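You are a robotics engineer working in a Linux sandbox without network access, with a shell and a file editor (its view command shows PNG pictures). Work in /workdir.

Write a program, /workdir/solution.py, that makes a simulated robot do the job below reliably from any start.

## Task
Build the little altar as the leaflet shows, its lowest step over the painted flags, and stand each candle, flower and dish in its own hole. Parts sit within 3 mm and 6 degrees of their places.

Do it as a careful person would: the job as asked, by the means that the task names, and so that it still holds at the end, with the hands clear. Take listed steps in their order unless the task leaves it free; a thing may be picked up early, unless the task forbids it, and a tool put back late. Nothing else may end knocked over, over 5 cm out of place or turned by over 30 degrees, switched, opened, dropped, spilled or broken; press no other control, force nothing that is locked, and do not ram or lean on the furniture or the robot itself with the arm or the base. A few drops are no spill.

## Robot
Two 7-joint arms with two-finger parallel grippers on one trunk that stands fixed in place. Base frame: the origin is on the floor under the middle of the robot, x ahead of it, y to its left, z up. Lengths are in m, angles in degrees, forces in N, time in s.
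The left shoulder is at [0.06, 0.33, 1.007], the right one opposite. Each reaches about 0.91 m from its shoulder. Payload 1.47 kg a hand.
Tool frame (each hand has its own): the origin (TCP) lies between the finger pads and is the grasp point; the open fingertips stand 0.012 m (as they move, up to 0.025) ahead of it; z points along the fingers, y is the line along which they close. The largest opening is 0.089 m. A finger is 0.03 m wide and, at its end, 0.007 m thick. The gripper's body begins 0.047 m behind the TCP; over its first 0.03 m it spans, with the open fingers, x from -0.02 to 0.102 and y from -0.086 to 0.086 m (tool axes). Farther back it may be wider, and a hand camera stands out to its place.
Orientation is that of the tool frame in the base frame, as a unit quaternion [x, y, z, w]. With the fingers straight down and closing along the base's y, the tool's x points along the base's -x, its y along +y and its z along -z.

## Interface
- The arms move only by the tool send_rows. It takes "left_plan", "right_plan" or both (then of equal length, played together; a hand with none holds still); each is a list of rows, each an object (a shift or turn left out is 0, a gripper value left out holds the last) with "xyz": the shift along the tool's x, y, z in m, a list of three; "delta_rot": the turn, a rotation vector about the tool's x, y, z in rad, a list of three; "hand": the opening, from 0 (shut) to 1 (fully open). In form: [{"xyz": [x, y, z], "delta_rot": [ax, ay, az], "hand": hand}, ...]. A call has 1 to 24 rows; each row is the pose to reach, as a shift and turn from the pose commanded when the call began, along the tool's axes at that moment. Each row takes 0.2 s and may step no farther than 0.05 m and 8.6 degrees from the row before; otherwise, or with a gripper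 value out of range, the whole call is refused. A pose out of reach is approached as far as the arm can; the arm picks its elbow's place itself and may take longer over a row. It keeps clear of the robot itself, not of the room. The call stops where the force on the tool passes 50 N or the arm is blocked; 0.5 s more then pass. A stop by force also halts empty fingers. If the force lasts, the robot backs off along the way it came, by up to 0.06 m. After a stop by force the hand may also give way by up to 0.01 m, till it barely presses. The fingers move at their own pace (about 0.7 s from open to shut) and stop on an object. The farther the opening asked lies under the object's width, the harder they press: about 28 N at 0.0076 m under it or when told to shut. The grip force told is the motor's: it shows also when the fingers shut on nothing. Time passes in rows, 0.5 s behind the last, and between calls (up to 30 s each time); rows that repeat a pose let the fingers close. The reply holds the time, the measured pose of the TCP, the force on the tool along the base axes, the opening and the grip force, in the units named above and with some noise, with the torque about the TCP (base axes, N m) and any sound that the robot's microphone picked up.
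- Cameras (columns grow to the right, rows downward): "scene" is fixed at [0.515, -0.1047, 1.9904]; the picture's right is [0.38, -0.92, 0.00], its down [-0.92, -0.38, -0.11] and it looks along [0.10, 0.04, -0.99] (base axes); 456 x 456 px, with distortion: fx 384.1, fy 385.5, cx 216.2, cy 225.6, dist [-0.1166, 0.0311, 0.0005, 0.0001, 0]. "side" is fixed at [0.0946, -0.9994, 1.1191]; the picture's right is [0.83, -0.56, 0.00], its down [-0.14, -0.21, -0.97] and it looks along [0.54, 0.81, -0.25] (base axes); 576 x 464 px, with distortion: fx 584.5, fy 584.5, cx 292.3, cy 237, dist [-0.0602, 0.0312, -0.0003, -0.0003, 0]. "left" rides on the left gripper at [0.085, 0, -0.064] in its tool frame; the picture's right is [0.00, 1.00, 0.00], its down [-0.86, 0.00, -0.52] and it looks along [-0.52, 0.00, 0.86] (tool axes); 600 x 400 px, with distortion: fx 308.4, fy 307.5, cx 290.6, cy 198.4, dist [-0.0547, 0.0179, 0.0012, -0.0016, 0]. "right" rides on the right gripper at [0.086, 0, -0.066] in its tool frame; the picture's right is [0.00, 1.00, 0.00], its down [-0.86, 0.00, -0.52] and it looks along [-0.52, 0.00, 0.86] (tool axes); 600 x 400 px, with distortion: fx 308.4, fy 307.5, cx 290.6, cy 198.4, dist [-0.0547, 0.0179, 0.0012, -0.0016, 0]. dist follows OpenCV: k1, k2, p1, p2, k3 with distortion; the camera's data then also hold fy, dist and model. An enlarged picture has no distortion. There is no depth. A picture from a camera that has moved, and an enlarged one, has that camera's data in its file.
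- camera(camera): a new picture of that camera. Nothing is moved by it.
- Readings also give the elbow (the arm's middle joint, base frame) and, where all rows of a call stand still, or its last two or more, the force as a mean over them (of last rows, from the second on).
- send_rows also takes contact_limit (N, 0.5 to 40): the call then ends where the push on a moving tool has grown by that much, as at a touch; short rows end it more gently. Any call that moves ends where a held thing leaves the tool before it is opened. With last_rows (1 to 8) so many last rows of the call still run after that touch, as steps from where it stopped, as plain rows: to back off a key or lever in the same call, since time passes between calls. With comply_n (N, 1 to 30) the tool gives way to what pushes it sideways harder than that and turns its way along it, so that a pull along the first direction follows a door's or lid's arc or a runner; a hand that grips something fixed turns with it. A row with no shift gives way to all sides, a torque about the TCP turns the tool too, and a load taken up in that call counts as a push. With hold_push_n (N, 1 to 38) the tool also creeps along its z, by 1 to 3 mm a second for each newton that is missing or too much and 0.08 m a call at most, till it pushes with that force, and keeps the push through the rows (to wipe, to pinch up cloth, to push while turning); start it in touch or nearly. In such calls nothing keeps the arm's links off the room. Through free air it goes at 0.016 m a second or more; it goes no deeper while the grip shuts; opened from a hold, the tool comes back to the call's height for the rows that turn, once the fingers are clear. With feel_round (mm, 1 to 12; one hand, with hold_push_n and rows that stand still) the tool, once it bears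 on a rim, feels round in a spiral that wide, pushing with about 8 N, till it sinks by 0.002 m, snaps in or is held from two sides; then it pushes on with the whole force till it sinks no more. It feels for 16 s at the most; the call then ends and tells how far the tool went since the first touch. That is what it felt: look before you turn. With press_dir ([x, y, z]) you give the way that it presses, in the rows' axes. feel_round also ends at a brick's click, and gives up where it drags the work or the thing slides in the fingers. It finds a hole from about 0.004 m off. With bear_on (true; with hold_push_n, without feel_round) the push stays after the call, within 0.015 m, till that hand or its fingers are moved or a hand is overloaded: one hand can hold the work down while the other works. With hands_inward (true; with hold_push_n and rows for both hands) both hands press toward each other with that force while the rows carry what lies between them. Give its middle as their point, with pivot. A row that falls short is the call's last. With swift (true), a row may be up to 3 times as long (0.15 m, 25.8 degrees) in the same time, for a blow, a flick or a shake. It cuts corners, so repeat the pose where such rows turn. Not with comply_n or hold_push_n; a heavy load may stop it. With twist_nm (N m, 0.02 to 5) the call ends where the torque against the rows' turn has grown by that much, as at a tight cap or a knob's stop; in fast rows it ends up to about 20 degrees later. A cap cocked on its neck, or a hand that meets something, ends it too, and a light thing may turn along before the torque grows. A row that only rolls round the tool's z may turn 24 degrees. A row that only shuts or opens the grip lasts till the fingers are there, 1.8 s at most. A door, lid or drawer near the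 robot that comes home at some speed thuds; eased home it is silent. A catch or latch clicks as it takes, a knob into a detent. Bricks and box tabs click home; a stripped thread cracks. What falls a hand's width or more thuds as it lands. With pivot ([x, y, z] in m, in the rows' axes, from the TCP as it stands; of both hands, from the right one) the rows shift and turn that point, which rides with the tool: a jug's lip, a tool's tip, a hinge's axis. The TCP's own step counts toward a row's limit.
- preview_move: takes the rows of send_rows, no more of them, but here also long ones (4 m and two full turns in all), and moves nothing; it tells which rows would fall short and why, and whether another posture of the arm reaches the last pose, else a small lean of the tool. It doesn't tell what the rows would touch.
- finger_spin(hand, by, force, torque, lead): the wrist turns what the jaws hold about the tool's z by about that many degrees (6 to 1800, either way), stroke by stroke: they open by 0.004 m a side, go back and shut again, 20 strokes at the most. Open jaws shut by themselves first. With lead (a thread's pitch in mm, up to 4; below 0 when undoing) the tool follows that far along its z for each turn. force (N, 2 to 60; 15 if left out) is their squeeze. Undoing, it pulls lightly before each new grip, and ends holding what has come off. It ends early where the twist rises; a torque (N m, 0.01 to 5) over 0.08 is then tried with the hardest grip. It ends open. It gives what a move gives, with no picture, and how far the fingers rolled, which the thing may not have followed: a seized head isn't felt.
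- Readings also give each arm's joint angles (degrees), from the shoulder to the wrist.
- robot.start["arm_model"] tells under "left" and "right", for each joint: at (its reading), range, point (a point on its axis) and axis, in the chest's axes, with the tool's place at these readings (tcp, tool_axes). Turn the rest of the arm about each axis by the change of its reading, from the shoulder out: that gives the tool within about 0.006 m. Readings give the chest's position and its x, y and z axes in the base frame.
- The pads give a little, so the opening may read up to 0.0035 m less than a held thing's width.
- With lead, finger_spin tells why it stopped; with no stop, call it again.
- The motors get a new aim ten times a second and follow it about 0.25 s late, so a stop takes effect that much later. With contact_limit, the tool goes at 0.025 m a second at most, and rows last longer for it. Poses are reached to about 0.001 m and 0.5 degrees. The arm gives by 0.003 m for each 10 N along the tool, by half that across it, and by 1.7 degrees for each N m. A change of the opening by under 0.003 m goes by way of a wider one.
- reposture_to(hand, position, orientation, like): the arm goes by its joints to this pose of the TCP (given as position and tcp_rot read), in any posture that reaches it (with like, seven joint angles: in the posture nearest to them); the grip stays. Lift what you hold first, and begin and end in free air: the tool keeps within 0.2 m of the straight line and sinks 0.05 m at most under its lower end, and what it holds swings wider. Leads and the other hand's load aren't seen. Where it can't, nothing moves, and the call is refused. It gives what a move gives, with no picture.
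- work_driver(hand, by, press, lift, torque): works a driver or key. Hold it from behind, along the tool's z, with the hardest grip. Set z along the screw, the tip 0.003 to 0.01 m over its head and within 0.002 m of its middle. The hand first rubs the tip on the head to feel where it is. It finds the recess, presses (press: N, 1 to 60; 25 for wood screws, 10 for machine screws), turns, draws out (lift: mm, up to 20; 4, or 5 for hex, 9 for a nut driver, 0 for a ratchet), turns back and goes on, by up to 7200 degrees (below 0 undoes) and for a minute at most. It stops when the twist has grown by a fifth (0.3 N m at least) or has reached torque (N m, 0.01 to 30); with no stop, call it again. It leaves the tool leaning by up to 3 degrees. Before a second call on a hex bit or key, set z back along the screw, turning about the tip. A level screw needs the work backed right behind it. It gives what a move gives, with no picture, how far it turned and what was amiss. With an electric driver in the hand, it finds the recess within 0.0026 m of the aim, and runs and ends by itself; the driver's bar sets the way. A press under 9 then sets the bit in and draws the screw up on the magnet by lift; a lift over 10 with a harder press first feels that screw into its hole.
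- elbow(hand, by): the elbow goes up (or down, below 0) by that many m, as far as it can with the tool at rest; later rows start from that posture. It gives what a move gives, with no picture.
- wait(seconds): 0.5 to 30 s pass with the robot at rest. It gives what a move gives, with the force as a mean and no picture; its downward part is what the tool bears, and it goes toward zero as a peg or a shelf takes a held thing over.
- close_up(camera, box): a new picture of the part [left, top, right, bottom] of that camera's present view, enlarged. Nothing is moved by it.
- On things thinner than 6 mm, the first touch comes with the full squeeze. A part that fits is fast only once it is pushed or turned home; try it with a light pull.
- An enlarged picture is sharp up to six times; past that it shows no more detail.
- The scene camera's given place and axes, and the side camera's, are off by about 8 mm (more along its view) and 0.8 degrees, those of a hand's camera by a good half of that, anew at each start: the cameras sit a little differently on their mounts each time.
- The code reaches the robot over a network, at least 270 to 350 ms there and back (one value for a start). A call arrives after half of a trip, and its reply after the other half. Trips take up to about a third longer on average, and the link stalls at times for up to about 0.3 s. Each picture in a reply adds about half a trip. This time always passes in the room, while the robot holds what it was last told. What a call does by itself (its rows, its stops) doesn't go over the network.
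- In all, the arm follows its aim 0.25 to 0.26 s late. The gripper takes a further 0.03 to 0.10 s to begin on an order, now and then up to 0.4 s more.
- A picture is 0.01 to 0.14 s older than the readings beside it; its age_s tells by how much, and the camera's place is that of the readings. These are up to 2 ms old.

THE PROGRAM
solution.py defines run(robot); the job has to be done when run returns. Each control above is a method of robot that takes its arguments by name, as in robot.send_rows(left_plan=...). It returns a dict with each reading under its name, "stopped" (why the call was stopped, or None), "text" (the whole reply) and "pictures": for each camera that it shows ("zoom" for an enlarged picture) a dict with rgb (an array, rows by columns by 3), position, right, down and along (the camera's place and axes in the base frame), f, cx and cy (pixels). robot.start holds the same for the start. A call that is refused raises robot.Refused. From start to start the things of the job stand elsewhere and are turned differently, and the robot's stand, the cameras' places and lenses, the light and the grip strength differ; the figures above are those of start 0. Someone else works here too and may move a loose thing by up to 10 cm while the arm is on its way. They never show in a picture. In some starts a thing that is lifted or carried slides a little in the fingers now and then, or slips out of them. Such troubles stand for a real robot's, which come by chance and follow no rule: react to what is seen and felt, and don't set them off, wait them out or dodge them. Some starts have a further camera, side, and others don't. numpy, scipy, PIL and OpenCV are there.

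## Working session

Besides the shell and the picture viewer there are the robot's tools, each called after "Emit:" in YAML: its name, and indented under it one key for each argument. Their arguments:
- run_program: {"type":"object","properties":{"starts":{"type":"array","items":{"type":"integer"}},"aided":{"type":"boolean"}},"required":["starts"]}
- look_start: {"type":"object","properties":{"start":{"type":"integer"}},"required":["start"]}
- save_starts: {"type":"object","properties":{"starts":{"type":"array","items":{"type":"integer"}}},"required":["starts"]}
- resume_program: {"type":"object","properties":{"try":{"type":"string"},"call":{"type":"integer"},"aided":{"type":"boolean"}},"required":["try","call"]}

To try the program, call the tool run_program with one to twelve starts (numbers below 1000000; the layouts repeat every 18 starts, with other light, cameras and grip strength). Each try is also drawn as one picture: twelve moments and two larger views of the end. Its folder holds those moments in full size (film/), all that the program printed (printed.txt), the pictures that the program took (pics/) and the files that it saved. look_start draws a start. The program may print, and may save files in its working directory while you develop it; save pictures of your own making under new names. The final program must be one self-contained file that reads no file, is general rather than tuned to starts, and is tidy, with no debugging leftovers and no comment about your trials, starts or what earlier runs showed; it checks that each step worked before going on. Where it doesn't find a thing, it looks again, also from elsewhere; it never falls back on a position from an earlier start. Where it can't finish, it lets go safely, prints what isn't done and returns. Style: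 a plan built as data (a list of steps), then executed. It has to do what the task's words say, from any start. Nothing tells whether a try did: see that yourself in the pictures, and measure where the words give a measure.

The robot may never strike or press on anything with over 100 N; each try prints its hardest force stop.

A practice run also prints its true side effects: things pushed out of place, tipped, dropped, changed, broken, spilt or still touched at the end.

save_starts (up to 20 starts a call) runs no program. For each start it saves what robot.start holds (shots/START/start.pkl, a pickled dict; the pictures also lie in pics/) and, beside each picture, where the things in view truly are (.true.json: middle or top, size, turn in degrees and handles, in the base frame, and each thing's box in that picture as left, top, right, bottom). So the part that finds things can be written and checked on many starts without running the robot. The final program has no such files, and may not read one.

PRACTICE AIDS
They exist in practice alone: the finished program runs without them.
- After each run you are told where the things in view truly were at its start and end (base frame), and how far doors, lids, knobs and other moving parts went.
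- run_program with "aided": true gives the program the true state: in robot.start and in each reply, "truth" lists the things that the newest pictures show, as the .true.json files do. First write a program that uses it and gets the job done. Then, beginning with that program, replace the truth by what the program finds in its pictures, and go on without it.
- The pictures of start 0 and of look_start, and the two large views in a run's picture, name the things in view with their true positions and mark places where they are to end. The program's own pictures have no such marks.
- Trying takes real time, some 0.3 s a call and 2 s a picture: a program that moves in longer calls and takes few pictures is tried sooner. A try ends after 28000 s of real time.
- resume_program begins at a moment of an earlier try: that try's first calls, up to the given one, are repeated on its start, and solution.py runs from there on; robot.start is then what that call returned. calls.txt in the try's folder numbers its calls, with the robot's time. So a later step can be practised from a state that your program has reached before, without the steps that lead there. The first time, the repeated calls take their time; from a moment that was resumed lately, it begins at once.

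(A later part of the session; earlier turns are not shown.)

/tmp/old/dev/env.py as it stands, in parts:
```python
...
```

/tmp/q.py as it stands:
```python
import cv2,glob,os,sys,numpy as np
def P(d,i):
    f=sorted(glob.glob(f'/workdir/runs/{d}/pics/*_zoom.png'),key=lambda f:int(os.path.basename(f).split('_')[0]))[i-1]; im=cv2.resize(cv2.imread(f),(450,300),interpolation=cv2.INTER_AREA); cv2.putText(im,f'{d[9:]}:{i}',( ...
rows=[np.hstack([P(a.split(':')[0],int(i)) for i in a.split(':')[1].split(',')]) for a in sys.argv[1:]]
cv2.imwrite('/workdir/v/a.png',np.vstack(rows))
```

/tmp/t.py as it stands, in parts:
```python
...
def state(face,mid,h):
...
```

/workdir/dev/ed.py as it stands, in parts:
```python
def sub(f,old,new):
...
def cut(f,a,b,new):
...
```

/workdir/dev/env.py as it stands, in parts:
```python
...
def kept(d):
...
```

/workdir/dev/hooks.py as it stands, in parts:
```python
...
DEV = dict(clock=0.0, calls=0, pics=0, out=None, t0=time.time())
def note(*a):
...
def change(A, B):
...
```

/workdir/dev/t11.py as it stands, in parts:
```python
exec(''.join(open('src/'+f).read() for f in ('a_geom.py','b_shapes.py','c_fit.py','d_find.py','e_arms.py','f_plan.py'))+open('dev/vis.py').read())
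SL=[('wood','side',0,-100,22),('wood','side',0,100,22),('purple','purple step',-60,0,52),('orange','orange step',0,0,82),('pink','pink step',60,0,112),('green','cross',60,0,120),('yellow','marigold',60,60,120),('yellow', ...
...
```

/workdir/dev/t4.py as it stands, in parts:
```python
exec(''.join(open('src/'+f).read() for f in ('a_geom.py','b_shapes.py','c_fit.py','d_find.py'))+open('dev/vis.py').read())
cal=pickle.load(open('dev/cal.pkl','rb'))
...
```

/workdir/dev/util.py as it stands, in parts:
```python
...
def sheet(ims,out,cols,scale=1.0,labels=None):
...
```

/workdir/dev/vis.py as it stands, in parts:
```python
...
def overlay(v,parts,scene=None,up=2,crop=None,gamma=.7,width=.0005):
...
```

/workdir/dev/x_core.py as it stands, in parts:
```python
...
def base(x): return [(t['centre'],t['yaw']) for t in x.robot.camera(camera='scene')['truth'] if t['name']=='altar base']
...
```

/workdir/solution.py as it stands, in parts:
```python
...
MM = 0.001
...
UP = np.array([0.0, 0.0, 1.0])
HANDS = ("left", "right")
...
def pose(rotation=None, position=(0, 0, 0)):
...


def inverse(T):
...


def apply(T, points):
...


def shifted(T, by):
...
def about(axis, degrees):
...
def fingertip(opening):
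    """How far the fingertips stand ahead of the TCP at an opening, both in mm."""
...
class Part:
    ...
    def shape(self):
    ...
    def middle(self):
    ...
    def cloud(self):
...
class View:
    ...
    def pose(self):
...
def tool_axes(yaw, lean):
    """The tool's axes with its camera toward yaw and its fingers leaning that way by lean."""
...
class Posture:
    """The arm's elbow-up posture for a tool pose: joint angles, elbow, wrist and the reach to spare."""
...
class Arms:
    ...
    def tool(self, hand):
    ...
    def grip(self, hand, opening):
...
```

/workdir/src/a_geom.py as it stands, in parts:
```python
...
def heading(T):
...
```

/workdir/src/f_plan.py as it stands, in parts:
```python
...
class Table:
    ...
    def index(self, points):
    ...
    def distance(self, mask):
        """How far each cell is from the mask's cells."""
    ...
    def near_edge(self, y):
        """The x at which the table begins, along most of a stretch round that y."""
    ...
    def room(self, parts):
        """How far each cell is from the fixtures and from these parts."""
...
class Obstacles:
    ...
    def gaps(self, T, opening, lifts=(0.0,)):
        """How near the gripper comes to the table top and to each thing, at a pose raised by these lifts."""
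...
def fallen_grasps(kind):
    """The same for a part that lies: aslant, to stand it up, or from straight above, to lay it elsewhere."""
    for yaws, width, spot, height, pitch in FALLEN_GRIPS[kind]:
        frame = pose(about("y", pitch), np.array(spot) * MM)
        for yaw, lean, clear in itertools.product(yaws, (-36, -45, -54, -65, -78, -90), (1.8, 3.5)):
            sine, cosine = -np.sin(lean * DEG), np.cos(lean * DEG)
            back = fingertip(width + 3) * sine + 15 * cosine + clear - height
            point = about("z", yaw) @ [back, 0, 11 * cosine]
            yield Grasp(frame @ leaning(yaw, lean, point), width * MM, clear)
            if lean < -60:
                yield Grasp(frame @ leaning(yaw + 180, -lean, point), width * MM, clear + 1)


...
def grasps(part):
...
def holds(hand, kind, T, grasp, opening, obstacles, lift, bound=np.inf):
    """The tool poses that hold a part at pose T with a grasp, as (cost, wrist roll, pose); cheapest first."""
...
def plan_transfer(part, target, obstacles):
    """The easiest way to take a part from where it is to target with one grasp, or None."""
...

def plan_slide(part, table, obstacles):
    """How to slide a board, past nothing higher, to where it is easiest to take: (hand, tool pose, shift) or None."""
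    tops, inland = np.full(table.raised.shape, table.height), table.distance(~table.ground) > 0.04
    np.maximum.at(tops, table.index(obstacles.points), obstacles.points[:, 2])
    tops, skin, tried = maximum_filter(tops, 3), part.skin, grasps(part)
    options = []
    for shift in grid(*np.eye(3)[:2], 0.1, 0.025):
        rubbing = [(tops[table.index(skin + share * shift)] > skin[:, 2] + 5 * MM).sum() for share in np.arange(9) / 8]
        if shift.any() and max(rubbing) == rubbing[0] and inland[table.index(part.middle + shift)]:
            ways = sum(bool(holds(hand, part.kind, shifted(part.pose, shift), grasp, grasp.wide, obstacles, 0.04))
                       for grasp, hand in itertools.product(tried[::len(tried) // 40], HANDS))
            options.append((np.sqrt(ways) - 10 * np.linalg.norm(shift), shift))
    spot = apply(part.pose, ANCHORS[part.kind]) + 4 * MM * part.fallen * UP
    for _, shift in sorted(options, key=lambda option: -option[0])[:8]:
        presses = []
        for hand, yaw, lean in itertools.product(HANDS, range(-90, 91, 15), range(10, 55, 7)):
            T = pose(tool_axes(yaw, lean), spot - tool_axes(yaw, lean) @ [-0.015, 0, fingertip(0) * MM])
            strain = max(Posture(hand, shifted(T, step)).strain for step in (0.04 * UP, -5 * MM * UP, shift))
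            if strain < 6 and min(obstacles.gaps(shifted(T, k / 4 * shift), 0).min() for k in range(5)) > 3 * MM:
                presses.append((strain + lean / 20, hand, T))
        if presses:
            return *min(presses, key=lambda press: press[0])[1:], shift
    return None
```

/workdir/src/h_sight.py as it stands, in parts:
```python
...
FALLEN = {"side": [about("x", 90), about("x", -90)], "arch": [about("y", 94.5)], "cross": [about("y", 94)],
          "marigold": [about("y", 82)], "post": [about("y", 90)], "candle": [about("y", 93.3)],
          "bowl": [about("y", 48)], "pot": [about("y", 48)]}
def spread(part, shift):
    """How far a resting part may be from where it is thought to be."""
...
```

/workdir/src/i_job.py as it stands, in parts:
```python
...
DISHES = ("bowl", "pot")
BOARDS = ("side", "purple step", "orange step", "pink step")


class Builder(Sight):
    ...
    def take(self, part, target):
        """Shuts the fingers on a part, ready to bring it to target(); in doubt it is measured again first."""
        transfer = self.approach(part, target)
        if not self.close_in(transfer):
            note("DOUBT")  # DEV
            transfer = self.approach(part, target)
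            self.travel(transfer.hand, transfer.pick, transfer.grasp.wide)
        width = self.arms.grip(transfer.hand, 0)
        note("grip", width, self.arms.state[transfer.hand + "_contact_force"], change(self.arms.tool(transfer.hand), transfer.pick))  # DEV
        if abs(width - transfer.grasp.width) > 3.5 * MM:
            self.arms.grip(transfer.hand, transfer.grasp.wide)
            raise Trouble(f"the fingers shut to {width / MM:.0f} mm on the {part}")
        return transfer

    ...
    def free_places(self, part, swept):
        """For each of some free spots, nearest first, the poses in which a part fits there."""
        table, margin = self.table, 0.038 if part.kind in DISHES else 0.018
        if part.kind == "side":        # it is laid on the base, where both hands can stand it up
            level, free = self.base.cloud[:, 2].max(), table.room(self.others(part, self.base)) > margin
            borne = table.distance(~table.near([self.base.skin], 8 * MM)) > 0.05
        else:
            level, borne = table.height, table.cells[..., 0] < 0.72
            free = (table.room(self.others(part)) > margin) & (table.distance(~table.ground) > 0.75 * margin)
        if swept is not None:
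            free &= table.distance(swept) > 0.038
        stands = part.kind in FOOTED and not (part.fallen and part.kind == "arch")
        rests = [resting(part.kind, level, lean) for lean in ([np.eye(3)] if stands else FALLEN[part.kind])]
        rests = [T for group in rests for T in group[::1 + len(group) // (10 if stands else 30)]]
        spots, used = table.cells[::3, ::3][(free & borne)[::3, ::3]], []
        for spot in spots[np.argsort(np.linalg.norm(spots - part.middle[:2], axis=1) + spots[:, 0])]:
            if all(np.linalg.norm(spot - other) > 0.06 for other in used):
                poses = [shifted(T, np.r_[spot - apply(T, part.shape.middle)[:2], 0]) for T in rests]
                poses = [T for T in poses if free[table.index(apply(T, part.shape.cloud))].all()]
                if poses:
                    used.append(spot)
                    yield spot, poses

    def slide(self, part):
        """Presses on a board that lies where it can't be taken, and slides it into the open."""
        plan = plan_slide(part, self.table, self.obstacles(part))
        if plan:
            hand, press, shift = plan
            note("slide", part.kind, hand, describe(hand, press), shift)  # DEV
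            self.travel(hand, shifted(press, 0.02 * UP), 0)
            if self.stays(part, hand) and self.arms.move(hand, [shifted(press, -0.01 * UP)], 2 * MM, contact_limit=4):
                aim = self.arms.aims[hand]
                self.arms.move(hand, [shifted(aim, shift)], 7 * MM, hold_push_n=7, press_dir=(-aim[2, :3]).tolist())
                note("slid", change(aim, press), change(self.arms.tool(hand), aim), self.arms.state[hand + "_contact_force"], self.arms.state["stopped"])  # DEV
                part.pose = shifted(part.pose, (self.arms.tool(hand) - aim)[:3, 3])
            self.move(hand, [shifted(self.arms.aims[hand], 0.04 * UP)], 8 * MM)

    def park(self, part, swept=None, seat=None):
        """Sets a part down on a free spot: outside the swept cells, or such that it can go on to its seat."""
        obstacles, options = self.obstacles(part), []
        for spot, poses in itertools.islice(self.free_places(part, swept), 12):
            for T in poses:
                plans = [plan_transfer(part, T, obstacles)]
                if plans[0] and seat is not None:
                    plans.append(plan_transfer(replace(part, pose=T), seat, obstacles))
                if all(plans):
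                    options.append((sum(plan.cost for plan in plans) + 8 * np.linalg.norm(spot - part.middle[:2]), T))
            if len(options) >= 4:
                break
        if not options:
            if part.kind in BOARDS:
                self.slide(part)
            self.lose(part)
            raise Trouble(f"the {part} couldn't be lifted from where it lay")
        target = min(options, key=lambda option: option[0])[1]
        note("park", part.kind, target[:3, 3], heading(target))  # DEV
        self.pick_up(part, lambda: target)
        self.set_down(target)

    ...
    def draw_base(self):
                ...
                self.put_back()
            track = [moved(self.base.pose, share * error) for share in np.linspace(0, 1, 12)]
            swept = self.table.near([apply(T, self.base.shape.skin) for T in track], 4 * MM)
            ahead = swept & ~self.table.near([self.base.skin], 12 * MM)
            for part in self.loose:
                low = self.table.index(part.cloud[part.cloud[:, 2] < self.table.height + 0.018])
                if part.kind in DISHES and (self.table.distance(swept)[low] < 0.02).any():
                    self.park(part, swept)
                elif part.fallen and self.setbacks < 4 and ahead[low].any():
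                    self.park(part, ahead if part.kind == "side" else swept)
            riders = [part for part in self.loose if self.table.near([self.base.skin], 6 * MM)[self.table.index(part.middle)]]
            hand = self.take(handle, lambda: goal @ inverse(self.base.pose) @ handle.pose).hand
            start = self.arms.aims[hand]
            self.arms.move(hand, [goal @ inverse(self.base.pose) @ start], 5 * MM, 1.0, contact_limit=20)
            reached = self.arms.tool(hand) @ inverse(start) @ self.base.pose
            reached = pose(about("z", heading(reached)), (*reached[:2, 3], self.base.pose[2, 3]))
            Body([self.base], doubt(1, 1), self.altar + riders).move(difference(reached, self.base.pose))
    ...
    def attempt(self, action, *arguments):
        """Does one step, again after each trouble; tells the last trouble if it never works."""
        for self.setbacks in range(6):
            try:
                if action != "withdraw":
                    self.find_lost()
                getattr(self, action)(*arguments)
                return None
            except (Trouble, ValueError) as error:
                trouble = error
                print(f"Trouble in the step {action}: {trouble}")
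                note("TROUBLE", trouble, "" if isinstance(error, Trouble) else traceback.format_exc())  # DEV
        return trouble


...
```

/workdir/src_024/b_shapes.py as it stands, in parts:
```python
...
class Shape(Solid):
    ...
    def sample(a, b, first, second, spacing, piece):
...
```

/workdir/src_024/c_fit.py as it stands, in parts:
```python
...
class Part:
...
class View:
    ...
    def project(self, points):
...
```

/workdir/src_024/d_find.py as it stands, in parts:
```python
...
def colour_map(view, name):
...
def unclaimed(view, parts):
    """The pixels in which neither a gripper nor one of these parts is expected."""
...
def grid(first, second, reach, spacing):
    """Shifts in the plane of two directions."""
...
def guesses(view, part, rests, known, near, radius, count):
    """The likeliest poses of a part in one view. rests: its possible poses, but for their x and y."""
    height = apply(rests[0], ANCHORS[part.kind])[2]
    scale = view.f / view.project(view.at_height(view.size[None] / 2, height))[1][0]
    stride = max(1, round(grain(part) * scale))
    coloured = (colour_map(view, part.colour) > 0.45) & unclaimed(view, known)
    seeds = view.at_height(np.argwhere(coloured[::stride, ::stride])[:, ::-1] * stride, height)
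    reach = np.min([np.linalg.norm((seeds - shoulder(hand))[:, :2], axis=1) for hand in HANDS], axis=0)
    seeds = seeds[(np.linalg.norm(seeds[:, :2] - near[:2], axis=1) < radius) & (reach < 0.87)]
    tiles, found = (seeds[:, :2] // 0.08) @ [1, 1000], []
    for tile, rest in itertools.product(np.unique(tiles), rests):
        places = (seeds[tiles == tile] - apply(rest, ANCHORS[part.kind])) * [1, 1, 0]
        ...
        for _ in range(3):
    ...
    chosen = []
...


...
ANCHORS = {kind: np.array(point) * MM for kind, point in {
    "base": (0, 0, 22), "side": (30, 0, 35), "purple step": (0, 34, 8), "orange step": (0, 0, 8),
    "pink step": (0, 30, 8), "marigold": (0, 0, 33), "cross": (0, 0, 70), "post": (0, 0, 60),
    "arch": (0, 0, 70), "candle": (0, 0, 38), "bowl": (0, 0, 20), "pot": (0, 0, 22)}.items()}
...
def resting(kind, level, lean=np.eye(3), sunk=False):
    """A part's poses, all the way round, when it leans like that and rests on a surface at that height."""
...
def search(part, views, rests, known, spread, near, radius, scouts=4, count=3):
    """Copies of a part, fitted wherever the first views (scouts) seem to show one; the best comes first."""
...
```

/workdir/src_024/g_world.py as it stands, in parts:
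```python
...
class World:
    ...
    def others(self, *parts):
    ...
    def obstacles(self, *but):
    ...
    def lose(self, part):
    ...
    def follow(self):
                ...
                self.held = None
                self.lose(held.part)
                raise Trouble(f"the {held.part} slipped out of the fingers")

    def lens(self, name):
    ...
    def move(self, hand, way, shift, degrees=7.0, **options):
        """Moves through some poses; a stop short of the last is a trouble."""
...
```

```bash
cd /workdir && for s in 231 234 235 236 239 242; do echo "== $s"; sed -n '/DROP/,$p' runs/025_start$s/log.txt | grep -E "DROP|TROUBLE|park s|slid|take side|grip |gauge" | cut -c1-190 | head -12; done; echo == 238;  sed -n '/DROP/,$p' runs/025_start238/log.txt | head -24 | cut -c1-220
```

```text
== 231
[56 p16 137s c45] DROP 0 3 15 [ 0.86  -0.327  0.974]
[57 p16 138s c45] TROUBLE the wood side slipped out of the fingers 
[71 p20 160s c51] take side right 2.5 <0.851 -0.328 0.822 yaw0 lean30 sp47 q[ 0 26  0]> <0.831 -0.153 0.824 yaw20 lean30 sp46 q[  8  27 -14]>
[81 p23 182s c51] grip 0.0078 [0.2, -0.4, 0.5] (0.5 -0.2 -0.0|-0.2 -0.1 -0.1)
[89 p25 199s c52] gauge 0.91 (0.2 0.1 -0.3|0.1 -0.1 -0.0) 0.76 (-0.0 -0.1 0.4|-0.0 0.0 -0.0)
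[107 p30 231s c54] TROUBLE the cream bowl isn't where it was 
[132 p37 281s c57] grip 0.0436 [0.0, -0.2, -0.2] (-0.6 0.4 0.7|-0.1 0.1 -0.1)
[150 p40 315s c58] grip 0.0429 [0.1, -0.1, 0.2] (0.1 0.3 -0.0|-0.1 0.1 0.4)
[157 p40 334s c59] take side right 4.6 <0.830 -0.153 0.824 yaw20 lean20 sp13 q[ 3 49 -9]> <0.632 -0.170 0.824 yaw0 lean20 sp205 q[-16  20  31]>
[167 p43 350s c59] grip 0.0081 [-0.2, -0.4, -0.3] (-0.5 0.2 1.0|0.0 -0.1 0.0)
[178 p45 377s c60] take side right 3.8 <0.854 -0.272 0.822 yaw0 lean30 sp42 q[-5 28  8]> <0.635 0.030 0.824 yaw-0 lean30 sp131 q[-41  26  70]>
[188 p48 395s c60] grip 0.0082 [0.3, 0.3, 0.5] (0.2 -0.4 0.5|0.1 -0.0 0.1)
== 234
[174 p43 368s c57] DROP 1 5 19 [ 0.791 -0.198  0.974]
[175 p43 370s c57] TROUBLE the wood side slipped out of the fingers 
[191 p47 404s c65] take side right 1.3 <0.807 -0.221 0.821 yaw-1 lean20 sp48 q[-5 39 14]> <0.637 0.039 0.825 yaw-1 lean20 sp103 q[-20  36  51]>
[201 p50 430s c65] grip 0.0077 [0.3, 0.3, -0.6] (0.6 -0.0 -0.1|0.0 -0.0 0.2)
[209 p52 447s c66] gauge 0.86 (-0.4 -0.0 0.1|-0.0 -0.0 -0.0) 0.77 (0.1 0.8 -0.5|0.0 -0.0 -0.1)
[216 p54 458s c67] gauge 0.84 (-0.5 0.0 -0.0|-0.0 0.2 -0.0) 0.75 (0.3 -0.8 -0.1|0.0 -0.0 0.1)
== 235
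[166 p41 361s c50] DROP 1 9 20 [ 0.725 -0.133  0.974]
[167 p41 362s c50] TROUBLE the wood side slipped out of the fingers 
[183 p45 398s c101] park side [ 0.598 -0.011  0.766] 48.16901408450707
[183 p45 398s c101] take side right 7.4 <0.678 -0.071 0.801 yaw-8 lean-1 sp47 q[-1 63 32]> <0.549 -0.050 0.788 yaw48 lean12 sp207 q[  9  25 -27]>
[193 p48 445s c102] grip 0.0561 [0.9, -0.5, 0.1] (-0.1 0.6 0.1|-0.1 0.3 -0.3)
[200 p48 462s c102] take side right 8.5 <0.573 0.092 0.788 yaw-42 lean54 sp49 q[-57  74 125]> <0.687 0.017 0.849 yaw-91 lean-36 sp60 q[43 53 86]>
[210 p51 478s c102] grip 0.06 [-0.2, 0.1, 0.6] (-0.9 0.2 -0.0|0.2 -0.3 0.3)
[218 p53 495s c103] gauge 0.86 (-0.1 0.9 -1.1|0.9 0.0 0.0) 0.66 (0.9 0.4 -0.3|0.0 -0.0 -0.2)
== 236
[154 p37 339s c52] DROP 1 5 19 [ 0.792 -0.204  0.974]
[155 p37 341s c52] TROUBLE the wood side slipped out of the fingers 
[170 p41 376s c87] slide side right <0.806 -0.187 0.787 yaw45 lean38 sp64 q[ 51  28 -81]> [0.05 0.   0.  ]
[177 p42 426s c87] slid (-0.4 -0.0 -0.6|-0.1 -0.2 -0.2) (50.0 0.0 -10.2|-0.0 0.2 0.5) [-0.7, 0.5, 3.5] None
[178 p42 428s c87] TROUBLE the wood side couldn't be lifted from where it lay 
[192 p46 460s c102] slide side right <0.852 -0.185 0.778 yaw15 lean31 sp32 q[  6  25 -10]> [0.    0.025 0.   ]
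[197 p47 488s c102] slid (0.7 -0.1 -1.6|-0.1 0.1 -0.1) (0.7 27.0 0.3|0.1 -0.5 0.2) [-0.4, 1.4, 5.2] None
[198 p47 490s c102] TROUBLE the wood side couldn't be lifted from where it lay 
[212 p51 522s c114] TROUBLE the wood side couldn't be lifted from where it lay 
[227 p55 570s c127] TROUBLE the wood side couldn't be lifted from where it lay 
[242 p59 618s c139] TROUBLE the wood side couldn't be lifted from where it lay 
== 239
[157 p37 351s c50] DROP 1 0 19 [ 0.835 -0.252  0.89 ]
[158 p37 353s c50] TROUBLE the wood side slipped out of the fingers 
[174 p41 390s c55] take side right 3.5 <0.852 -0.272 0.821 yaw0 lean20 sp10 q[-2 50  6]> <0.634 0.038 0.823 yaw-0 lean20 sp106 q[-20  35  50]>
[184 p44 414s c55] grip 0.0081 [0.2, -0.2, 0.1] (-0.1 0.1 -0.1|-0.1 -0.1 0.3)
[192 p46 431s c56] gauge 0.9 (-0.2 0.0 0.4|0.0 0.1 -0.0) 0.78 (0.1 -0.3 0.0|0.0 0.0 0.1)
== 242
[156 p37 338s c52] DROP 1 1 19 [ 0.834 -0.244  0.913]
[157 p37 340s c52] TROUBLE the wood side slipped out of the fingers 
[175 p41 376s c58] take side right 3.5 <0.851 -0.271 0.822 yaw0 lean20 sp11 q[-2 50  5]> <0.635 0.051 0.824 yaw-1 lean20 sp97 q[-20  37  51]>
[185 p44 398s c59] grip 0.0078 [-0.3, 0.2, 0.0] (-2.0 0.1 1.2|-0.0 0.1 -0.1)
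[193 p46 415s c60] gauge 0.89 (2.1 -0.0 -0.9|0.0 -0.1 0.0) 0.8 (-0.2 -1.0 -0.1|-0.0 0.0 -0.1)
== 238
[157 p38 332s c51] DROP 1 15 19 [0.641 0.008 0.889]
[158 p38 334s c51] TROUBLE the wood side slipped out of the fingers 
[174 p42 367s c53] settled 0.1 (-2.1 0.9 -32.9|-10.0 3.9 -1.1)
[174 p42 367s c56] seek wood side 0 0.76 [((0.13), array([ 0.688, -0.184,  0.8  ])), ((0.12), array([0.702, 0.073, 0.8  ]))]
[174 p42 367s c58] seek wood side 90 0.744 [((0.33), array([0.638, 0.049, 0.766]))]
[174 p42 367s c60] seek wood side 90 0.744 []
[174 p42 367s c64] seek wood side 0 0.74 [((0.28), array([0.72 , 0.091, 0.781])), ((0.18), array([0.716, 0.071, 0.774]))]
[174 p42 367s c66] seek wood side 90 0.763 [((0.29), array([0.638, 0.049, 0.767]))]
[174 p42 367s c68] seek wood side 90 0.763 [((0.34), array([0.697, 0.071, 0.767]))]
[174 p42 367s c71] seek wood side 0 0.759 [((0.13), array([ 0.688, -0.184,  0.799])), ((0.12), array([ 0.624, -0.163,  0.801]))]
[215 p55 466s c78] seek wood side 0 0.76 [((0.13), array([ 0.546, -0.247,  0.797])), ((0.12), array([ 0.814, -0.239,  0.802]))]
[215 p55 466s c84] seek wood side 90 0.744 [((0.34), array([ 0.633, -0.339,  0.753])), ((0.29), array([ 0.625, -0.307,  0.75 ]))]
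[215 p55 466s c89] seek wood side 90 0.744 [((0.35), array([ 0.657, -0.34 ,  0.758])), ((0.23), array([ 0.627, -0.339,  0.751]))]
[215 p55 466s c95] seek wood side 0 0.74 [((0.13), array([ 0.854, -0.3  ,  0.779])), ((0.13), array([ 0.563, -0.26 ,  0.777]))]
[215 p55 466s c100] seek wood side 90 0.763 [((0.34), array([ 0.624, -0.307,  0.758])), ((0.2), array([0.758, 0.042, 0.767]))]
[215 p55 466s c105] seek wood side 90 0.763 [((0.35), array([ 0.657, -0.34 ,  0.757])), ((0.34), array([ 0.626, -0.34 ,  0.759]))]
[215 p55 466s c111] seek wood side 0 0.759 [((0.14), array([ 0.541, -0.248,  0.797])), ((0.13), array([ 0.854, -0.307,  0.798]))]
[215 p55 466s c111] TROUBLE the wood side isn't to be seen 
[228 p59 522s c112] settled 0.11 (-8.3 -9.6 16.9|3.8 -0.1 1.9)
[228 p59 522s c115] seek wood side 0 0.76 [((0.18), array([ 0.72 , -0.197,  0.804])), ((0.17), array([ 0.588, -0.226,  0.806]))]
[228 p59 522s c116] seek wood side 90 0.744 [((0.29), array([0.638, 0.049, 0.767])), ((0.2), array([0.707, 0.048, 0.736]))]
[228 p59 522s c118] seek wood side 90 0.744 []
[228 p59 522s c120] seek wood side 0 0.74 [((0.19), array([0.723, 0.072, 0.774])), ((0.15), array([0.707, 0.089, 0.779]))]
[228 p59 522s c121] seek wood side 90 0.763 [((0.29), array([0.638, 0.049, 0.767])), ((0.15), array([0.686, 0.002, 0.767]))]
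```

```bash
cd /workdir && python3 /tmp/q.py 025_start232:58,63,64 025_start232:71,78,85 025_start238:39,40,41 025_start236:38,52,53; sed -n '/p61 684s/,/p64 714s/p' runs/025_start232/log.txt | cut -c1-200 | tail -8
```

```text
[259 p61 684s c168] goal [ 0.624 -0.025  0.74 ] (-2.1 -1.3 -0.2|0.0 0.0 0.9)
[259 p61 684s c177] park side [ 0.59  -0.042  0.766] 32.95774647887325
[259 p61 684s c177] take side right 9.1 <0.765 -0.197 0.768 yaw-1 lean12 sp55 q[-4 43 16]> <0.533 -0.067 0.790 yaw33 lean12 sp233 q[ 2 22 -6]>
[262 p62 702s c177] refit side 0.94 (-0.1 -0.6 0.4|-0.5 -0.3 0.0)
[265 p63 705s c177] refit side 0.86 (-0.2 0.2 -0.2|0.2 0.1 -0.0)
[268 p64 709s c177] refit side 0.76 (-0.2 0.2 -0.3|0.3 0.1 -0.0)
[269 p64 712s c177] grip 0.0 [-0.3, 0.0, 7.9] (1.4 -0.9 6.7|0.2 -0.4 -0.2)
[270 p64 714s c177] TROUBLE the fingers shut to 0 mm on the wood side 
```

View /workdir/v/a.png

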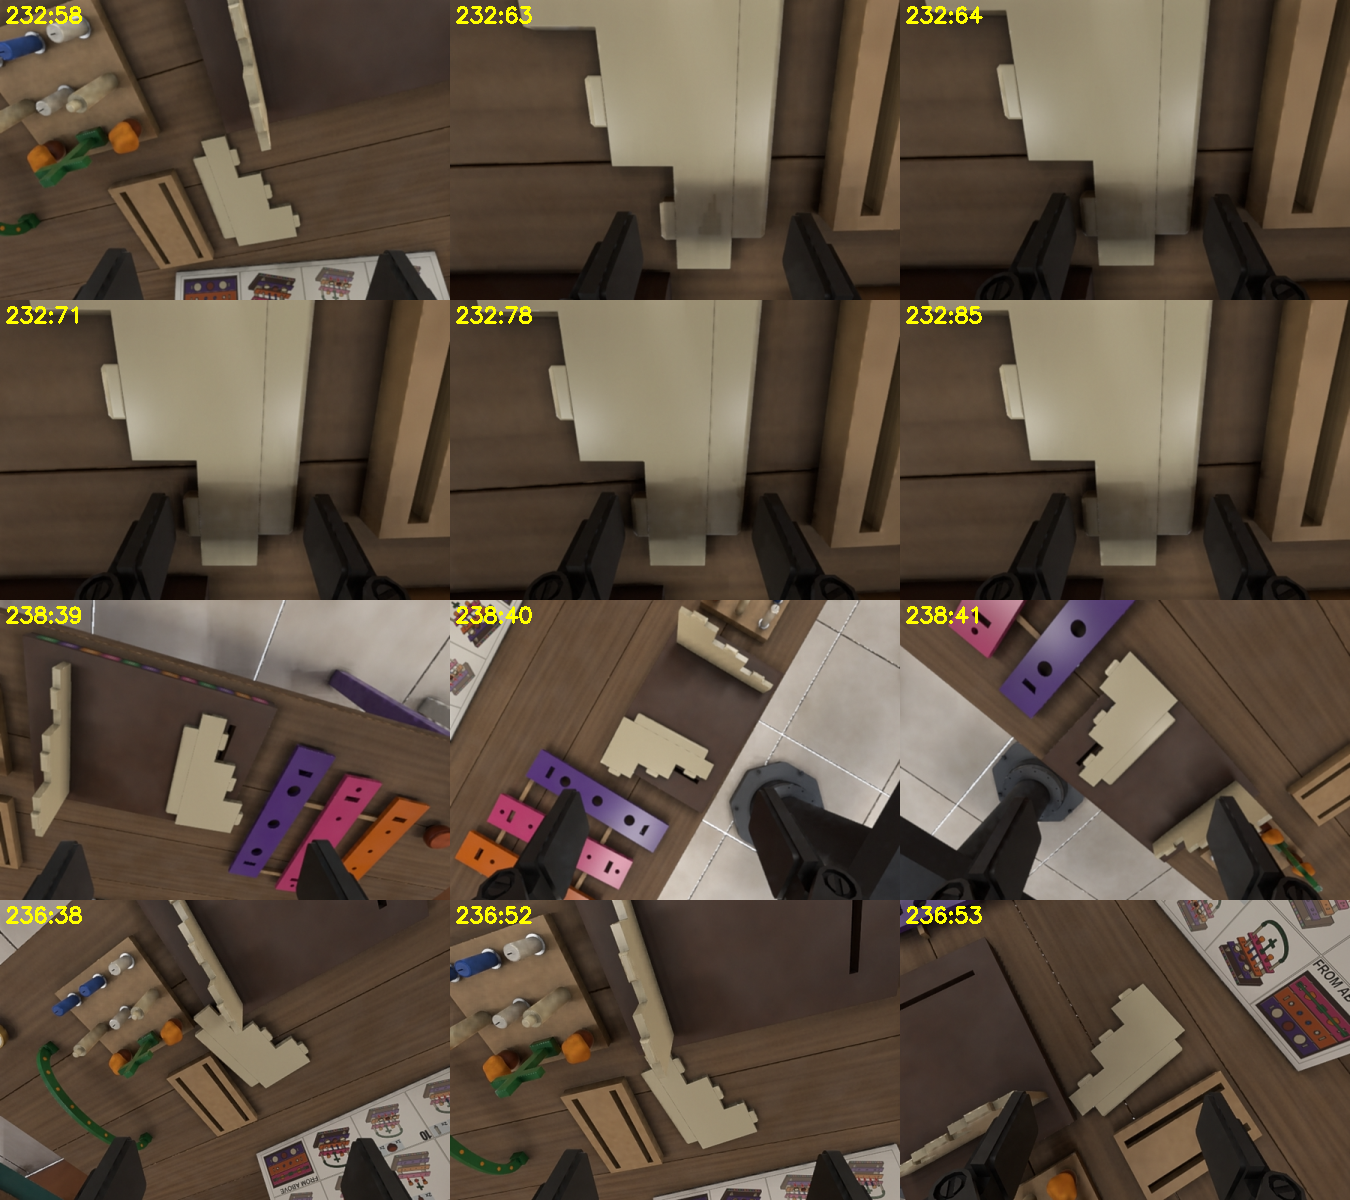

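```bash
cd /workdir && cat dev/replay.py | head -70; cat dev/vis.py | head -30
```

```text
"""Replays a recorded run offline: replay.py RUNDIR [last call] ; keeps (tag, call, views, parts) in K"""
import sys, glob, os, copy
def load_calls(d):
    import pickle, cv2
    L=[]
    with open(d+'/calls.pkl','rb') as f:
        while True:
            try: L.append(pickle.load(f))
            except EOFError: break
    return L
class Done(BaseException): pass
class Replay:
    class Refused(Exception): pass
    def __init__(s,d,last=10**9):
        s.L=load_calls(d); s.start=s.L[0][2]; s.i=0; s.last=last; s.pics=sorted(glob.glob(d+'/pics/*_zoom.png'),key=lambda f:int(os.path.basename(f).split('_')[0])); s.k=0
    def __getattr__(s,name):
        def call(**kw):
            s.i+=1
            if s.i>=len(s.L) or s.i>s.last: raise Done()
            n,a,r=s.L[s.i]
            if n!=name: raise Done(f'diverged at {s.i}: {n} vs {name}')
            if isinstance(r,str): raise s.Refused(r)
            if r['pictures']: r['pictures']['zoom']['rgb']=cv2.imread(s.pics[s.k])[...,::-1].copy(); s.k+=1
            return r
        return call
def replay(d,last=10**9,echo=True):
    exec(compile(open(d+'/solution.py').read(),d+'/solution.py','exec'),globals()); exec(open('dev/vis.py').read(),globals())
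    DEV['echo']=True; K=[]
    if not echo: globals()['note']=lambda *a:None
    def kp(tag,views,parts):
        K.append((tag,DEV['calls'],[dict(pic=dict(rgb=v.rgb.astype(np.uint8),f=v.f,cx=v.centre[0],cy=v.centre[1],position=v.given[:3,3],right=v.given[:3,0],down=v.given[:3,1],along=v.given[:3,2]),mount=v.camera.mount.copy(),colour=v.camera.table_colour,grippers=[(s.corners[:,1].max(),T) for s,T in v.blockers],w=[[r[h+'_grip_width'] for _,_,r in R.L[:R.i+1] if h+'_grip_width' in r][-1] for h in HANDS]) for v in views],[(p.colour,p.kind,p.pose.copy(),p.sunk) for p in parts]))
    DEV['keep']=kp; R=Replay(d,last)
    try: run(R)
    except Done as e: print('done',e)
    pickle.dump(K,open(d+'/kept.pkl','wb')); return K
if __name__=='__main__': replay(sys.argv[1],int(sys.argv[2]) if len(sys.argv)>2 else 10**9,False)
import pickle, json, sys, time
sys.path.insert(0,'dev')
import numpy as np, cv2
from util import sheet
np.set_printoptions(precision=2, suppress=True, linewidth=170)
def undist(p):
    if 'dist' not in p: return p
    K=np.array([[p['f'],0,p['cx']],[0,p['fy'],p['cy']],[0,0,1]]); K2=K.copy(); K2[1,1]=p['f']
    m=cv2.initUndistortRectifyMap(K,np.array(p['dist']),None,K2,p['rgb'].shape[1::-1],cv2.CV_32FC1)
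    q=dict(p); q['rgb']=cv2.remap(p['rgb'],m[0],m[1],cv2.INTER_CUBIC,borderMode=cv2.BORDER_REPLICATE); del q['dist']; return q
def load(start,run='009'):
    L=pickle.load(open(f'runs/{run}_start{start}/log.pkl','rb'))
    cams={k:Camera() for k in ('left','right','scene','side')}
    V=[]
    for l in L:
        v=View(undist(l['pic']),cams[l['cam']],[(gripper_solid(l['w'][h]),l['T'][h]) for h in HANDS]); v.name=l['cam']; v.log=l; V.append(v)
    for k,c in cams.items():
        L=[]
        for v in V:
            if v.name!=k: continue
            G=np.stack(np.meshgrid(np.arange(.56,.92,.005),np.arange(-.6,.55,.005),[.74]),-1).reshape(-1,3)
            u=v.project(G)[0]; ok=v.contains(u); ok[ok]=~v.hidden(G[ok],[])
            if ok.any(): L.append(sample(v.rgb,u[ok]))
        if L: c.table_colour=commonest(np.vstack(L))
    return V,cams
def truth_parts(things):
    P=[]
    steps=sorted([t for t in things if t['name']=='altar step'],key=lambda t:t['centre'][1])
    for t in things:
        n=t['name']; c=np.array(t['centre']); R=about('z',t['yaw']+90); lo=t['foot_top_z'][0]
```

```bash
cd /workdir && python3 dev/replay.py runs/025_start238 176 | tail -1; grep -n "def overlay" -A14 dev/vis.py; cat > /tmp/s.py <<'E'
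exec(open('dev/env.py').read())
tag,call,views,known=[k for k in kept('runs/025_start238') if k[0]=='seek'][0]
print(call,len(views),views[0].camera.table_colour)
out=[]
for lean in FALLEN['side']:
    rests=resting('side',.763,lean); model=Part('wood','side',rests[0],sunk=False)
    finds=search(model,views,rests,known,spread(model,[6,6,5]),np.array([.64,0,.8]),.22,count=3)
    print([(round(f.support,2),f.middle,round(heading(f.pose))) for f in finds])
    out+=[overlay(v,finds[:1],up=1) for v in views[:3]]
out+=[np.dstack([colour_map(v,'wood')*255]*3).astype(np.uint8) for v in views[:3]]
sheet(out,'v/a.png',3)
f=finds[0] if finds else None
for v in views:
    u=v.project(np.array([[.66,.04,.77]]))[0]; c=sample(v.rgb,u); l=np.log(c/v.camera.table_colour+.03)[0]; print(c,l[0]-l[1],l[2]-l[1],l.mean())
E
python3 /tmp/s.py
```

```text
done 
44:def overlay(v,parts,scene=None,up=2,crop=None,gamma=.7,width=.0005):
45-    im=cv2.resize((255*(v.rgb/255)**gamma).astype(np.uint8),None,fx=up,fy=up,interpolation=cv2.INTER_CUBIC)
46-    for c in contours([v],parts,scene if scene is not None else parts,.002):
47-        g,s=c.match(width)
48-        for u,n,sc,o in zip(c.pixels,c.normals,s,c.outline):
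49-            col=(0,255,0) if sc>.2 else (255,0,0)
50-            if not o: col=(0,255,255) if sc>.1 else (0,0,255)
51-            q=(u+.5)*up-.5
52-            cv2.circle(im,(int(q[0]*16),int(q[1]*16)),12,col,-1,cv2.LINE_AA,4)
53-    if crop is not None:
54-        x0,y0,x1,y1=[int(k*up) for k in crop]; im=im[max(y0,0):y1,max(x0,0):x1]
55-    return im
174 4 [87.42 67.62 51.22]
[(np.float64(0.3), array([0.64, 0.05, 0.77]), -2)]
[(np.float64(0.34), array([0.7 , 0.07, 0.77]), 1), (np.float64(0.16), array([ 0.62, -0.23,  0.76]), 166)]
[[187.83 174.59 145.34]] -0.18147206 0.093375504 0.93077135
[[166.97 154.36 126.97]] -0.17574042 0.08147216 0.80701524
[[165.55 152.43 123.8 ]] -0.17180353 0.068887234 0.79174167
[[170.91 158.63 131.66]] -0.17976016 0.09035301 0.8355954
```

View /workdir/v/a.png

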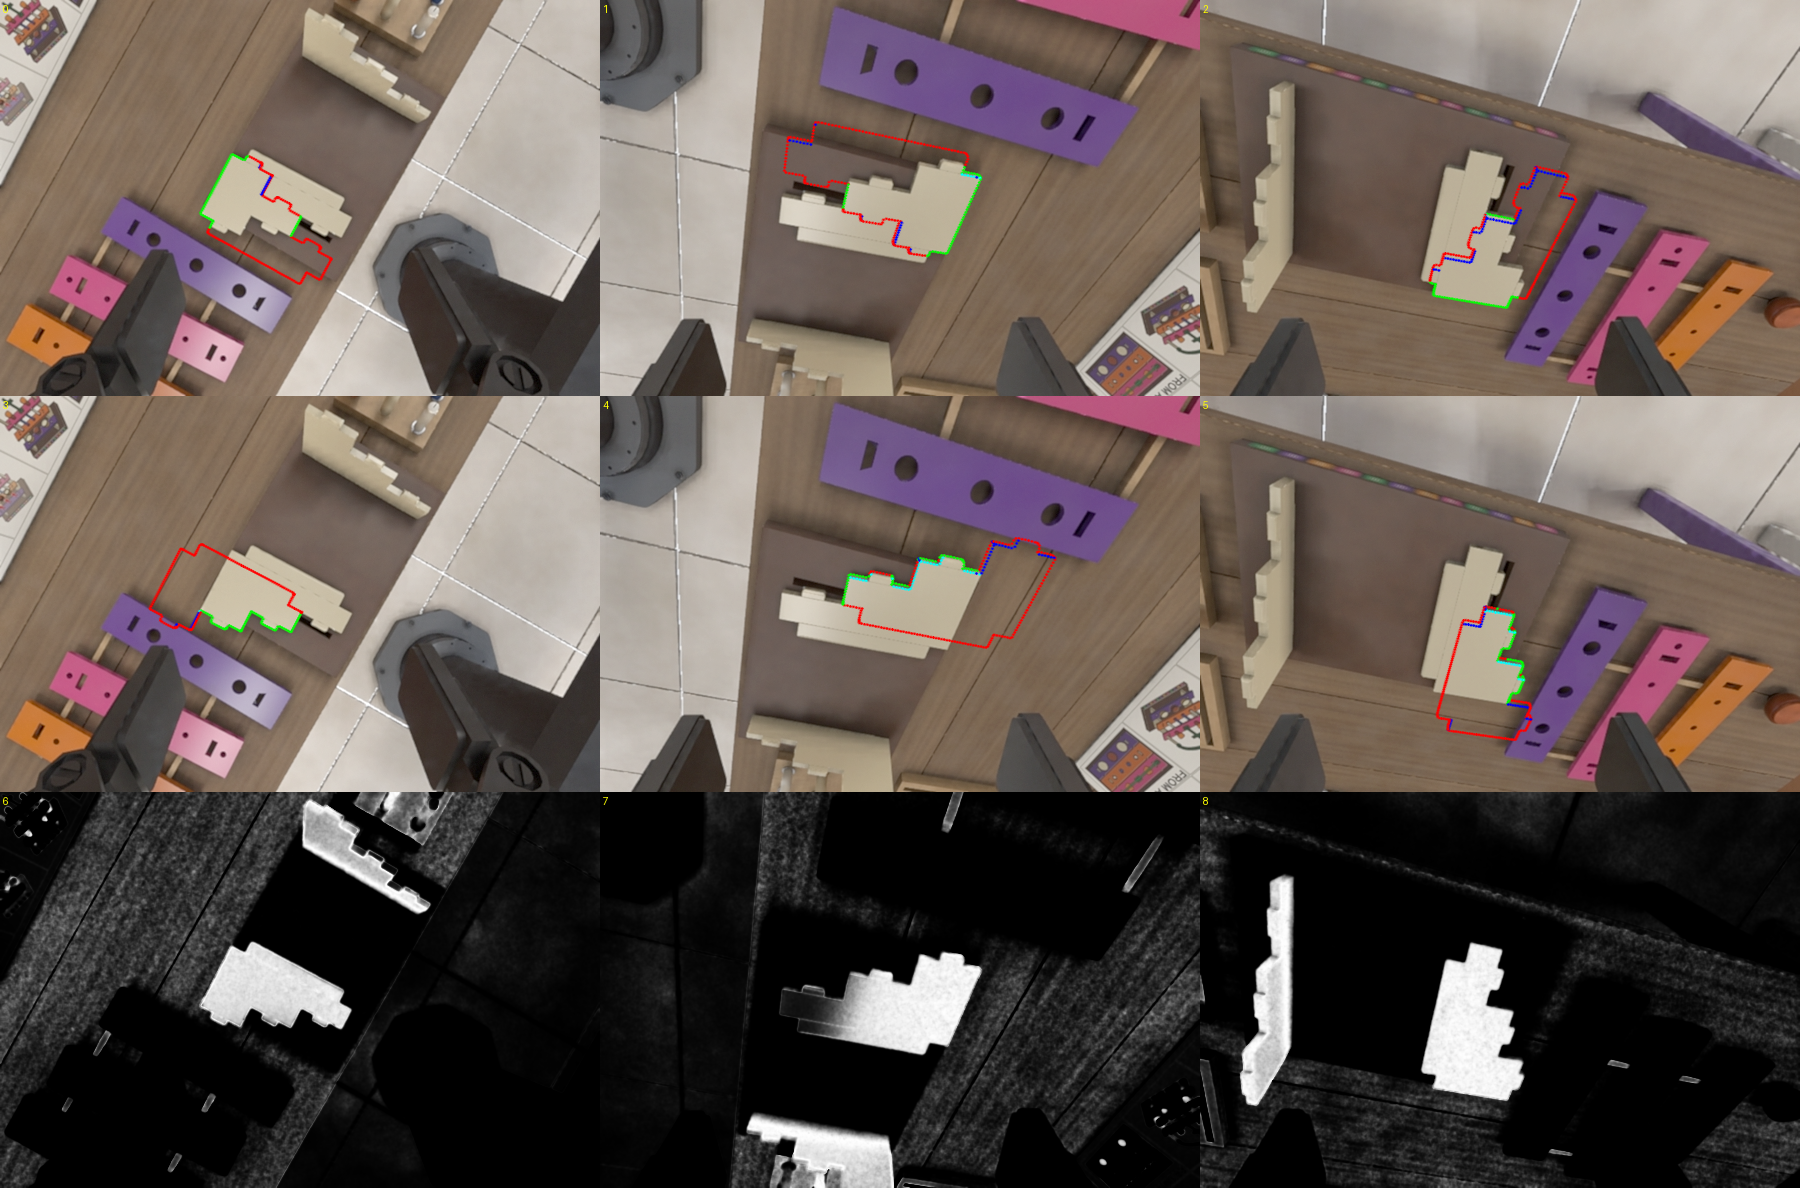

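```bash
cd /workdir && cat > /tmp/e.py <<'E'
exec(open('/workdir/dev/ed.py').read())
sub('d_find.py','''    coloured = (colour_map(view, part.colour) > 0.45) & unclaimed(view, known)
''','''    level = apply(rests[0], part.shape.corners)[:, 2].min()
    higher = [other for other in known if other.cloud[:, 2].max() > level + 5 * MM]
    coloured = (colour_map(view, part.colour) > 0.45) & unclaimed(view, higher)
''')
sub('f_plan.py','''        frame = pose(about("y", pitch), np.array(spot) * MM)
''','''        frame = pose(about("y", pitch), np.array(spot) * MM)
        lever = np.linalg.norm(frame[:3, 3] - ANCHORS[kind]) / (25 * MM)
''')
sub('f_plan.py','''width * MM, clear)
''','''width * MM, lever + clear)
''')
sub('f_plan.py','''width * MM, clear + 1)
''','''width * MM, lever + clear + 1)
''')
cut('f_plan.py','def plan_slide(',None,'''# Where a board that lies flat may be pressed, to slide it.
PRESS_SPOTS = {"side": [(30, 0, 35), (-45, 0, 8), (62, 0, 62)], "purple step": [(0, 34, 4), (0, -34, 4)],
               "orange step": [(0, 0, 4)], "pink step": [(0, 30, 4), (0, -30, 4)]}


def press_pose(part, shift, obstacles):
    """The hand and the tool's pose with which shut fingers best press on a board and slide it by shift, or None."""
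    best, bound = None, 9
    spots = apply(part.pose, np.array(PRESS_SPOTS[part.kind]) * MM) + 4 * MM * UP
    for spot, hand, yaw, lean in itertools.product(spots, HANDS, range(-90, 91, 15), range(10, 55, 7)):
        T = pose(tool_axes(yaw, lean), spot - tool_axes(yaw, lean) @ [-0.015, 0, fingertip(0) * MM])
        cost = max(Posture(hand, shifted(T, step)).strain for step in (0.04 * UP, -5 * MM * UP, shift))
        cost += lean / 20 + np.linalg.norm(spot - spots[0]) / 0.04
        if cost < bound and min(obstacles.gaps(shifted(T, k / 4 * shift), 0).min() for k in range(5)) > 3 * MM:
            best, bound = (hand, T), cost
    return best


def plan_slide(part, table, obstacles, swept):
    """How to slide a board, past nothing higher, off the swept cells or to where it is easiest to take."""
    tops, inland = np.full(table.raised.shape, table.height), table.distance(~table.ground) > 0.04
    np.maximum.at(tops, table.index(obstacles.points), obstacles.points[:, 2])
    tops, skin, tried, options = maximum_filter(tops, 3), part.skin, grasps(part), []
    for shift in grid(*np.eye(3)[:2], 0.1, 0.025):
        rubbing = [(tops[table.index(skin + share * shift)] > skin[:, 2] + 5 * MM).sum() for share in np.arange(9) / 8]
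        if shift.any() and max(rubbing) == rubbing[0] and inland[table.index(part.middle + shift)]:
            ways = sum(bool(holds(hand, part.kind, shifted(part.pose, shift), grasp, grasp.wide, obstacles, 0.04))
                       for grasp, hand in itertools.product(tried[::len(tried) // 70], HANDS))
            cleared = swept is not None and table.distance(swept)[table.index(skin + shift)].min() > 0.02
            options.append((np.sqrt(ways) + 3 * cleared - 6 * np.linalg.norm(shift), shift))
    for _, shift in sorted(options, key=lambda option: -option[0])[:20]:
        if press := press_pose(part, shift, obstacles):
            return *press, shift
    return None
''')
sub('i_job.py','''BOARDS = ("side", "purple step", "orange step", "pink step")
''','')
sub('i_job.py','''            if part.kind in BOARDS:
                self.slide(part)
''','''            if part.kind in PRESS_SPOTS:
                self.slide(part, swept)
''')
sub('i_job.py','''    def slide(self, part):''','''    def slide(self, part, swept):''')
sub('i_job.py','''plan_slide(part, self.table, self.obstacles(part))''','''plan_slide(part, self.table, self.obstacles(part), swept)''')
sub('i_job.py','''            level, free = self.base.cloud[:, 2].max(), table.room(self.others(part, self.base)) > margin
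''','''            level, free = self.base.cloud[:, 2].max(), table.room(self.others(part, self.base)) > margin
            free &= table.cells[..., 0] > table.near_edge(self.base.pose[1, 3]) + 0.035
''')
cut('i_job.py','''        obstacles, options = self.obstacles(part), []
        for spot, poses in itertools.islice''','''        if not options:''','''        obstacles, options = self.obstacles(part), []
        for spot, poses in itertools.islice(self.free_places(part, swept), 12):
            for T in poses:
                if plan := plan_transfer(part, T, obstacles):
                    onward = plan if seat is None else plan_transfer(replace(part, pose=T), seat, obstacles)
                    cost = plan.cost + 8 * np.linalg.norm(spot - part.middle[:2])
                    options.append((cost if onward is plan else cost + (onward.cost if onward else 100), T))
            if sum(cost < 100 for cost, _ in options) >= 4:
                break
''')
sub('i_job.py','''        width = self.arms.grip(transfer.hand, 0)
''','''        if part.fallen and part.kind == "side":        # it is thin: the fingertips go down to the ground
            self.arms.move(transfer.hand, [shifted(transfer.pick, -7 * MM * UP)], 2 * MM, contact_limit=4)
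            note("deeper", change(self.arms.tool(transfer.hand), transfer.pick), self.arms.state[transfer.hand + "_contact_force"])  # DEV
            transfer.pick = shifted(self.arms.tool(transfer.hand), 1.5 * MM * UP)
            transfer.in_hand = inverse(transfer.pick) @ transfer.origin
            self.arms.move(transfer.hand, [transfer.pick])
        width = self.arms.grip(transfer.hand, 0)
''')
sub('i_job.py','''for self.setbacks in range(6):''','''for self.setbacks in range(10):''')
sub('i_job.py','''part.fallen and self.setbacks < 4 and''','''part.fallen and self.setbacks < 6 and''')
sub('g_world.py','''                self.lose(held.part)
''','''                self.lose(held.part)
                self.arms.grip(held.hand, held.grasp.wide)
''')
E
python3 /tmp/e.py; ./build.sh dev; cp final_024.py solution.py; python3 /tmp/s.py | head -3; (python3 dev/state.py runs/025_start236 168 | tail -1 &  python3 dev/state.py runs/025_start236 213 | tail -1; wait)
```

```text
2075 solution.py
174 4 [87.42 67.62 51.22]
[(np.float64(0.52), array([0.64, 0.04, 0.77]), -178)]
[(np.float64(0.9), array([0.64, 0.04, 0.77]), 2)]
done 
done 
```

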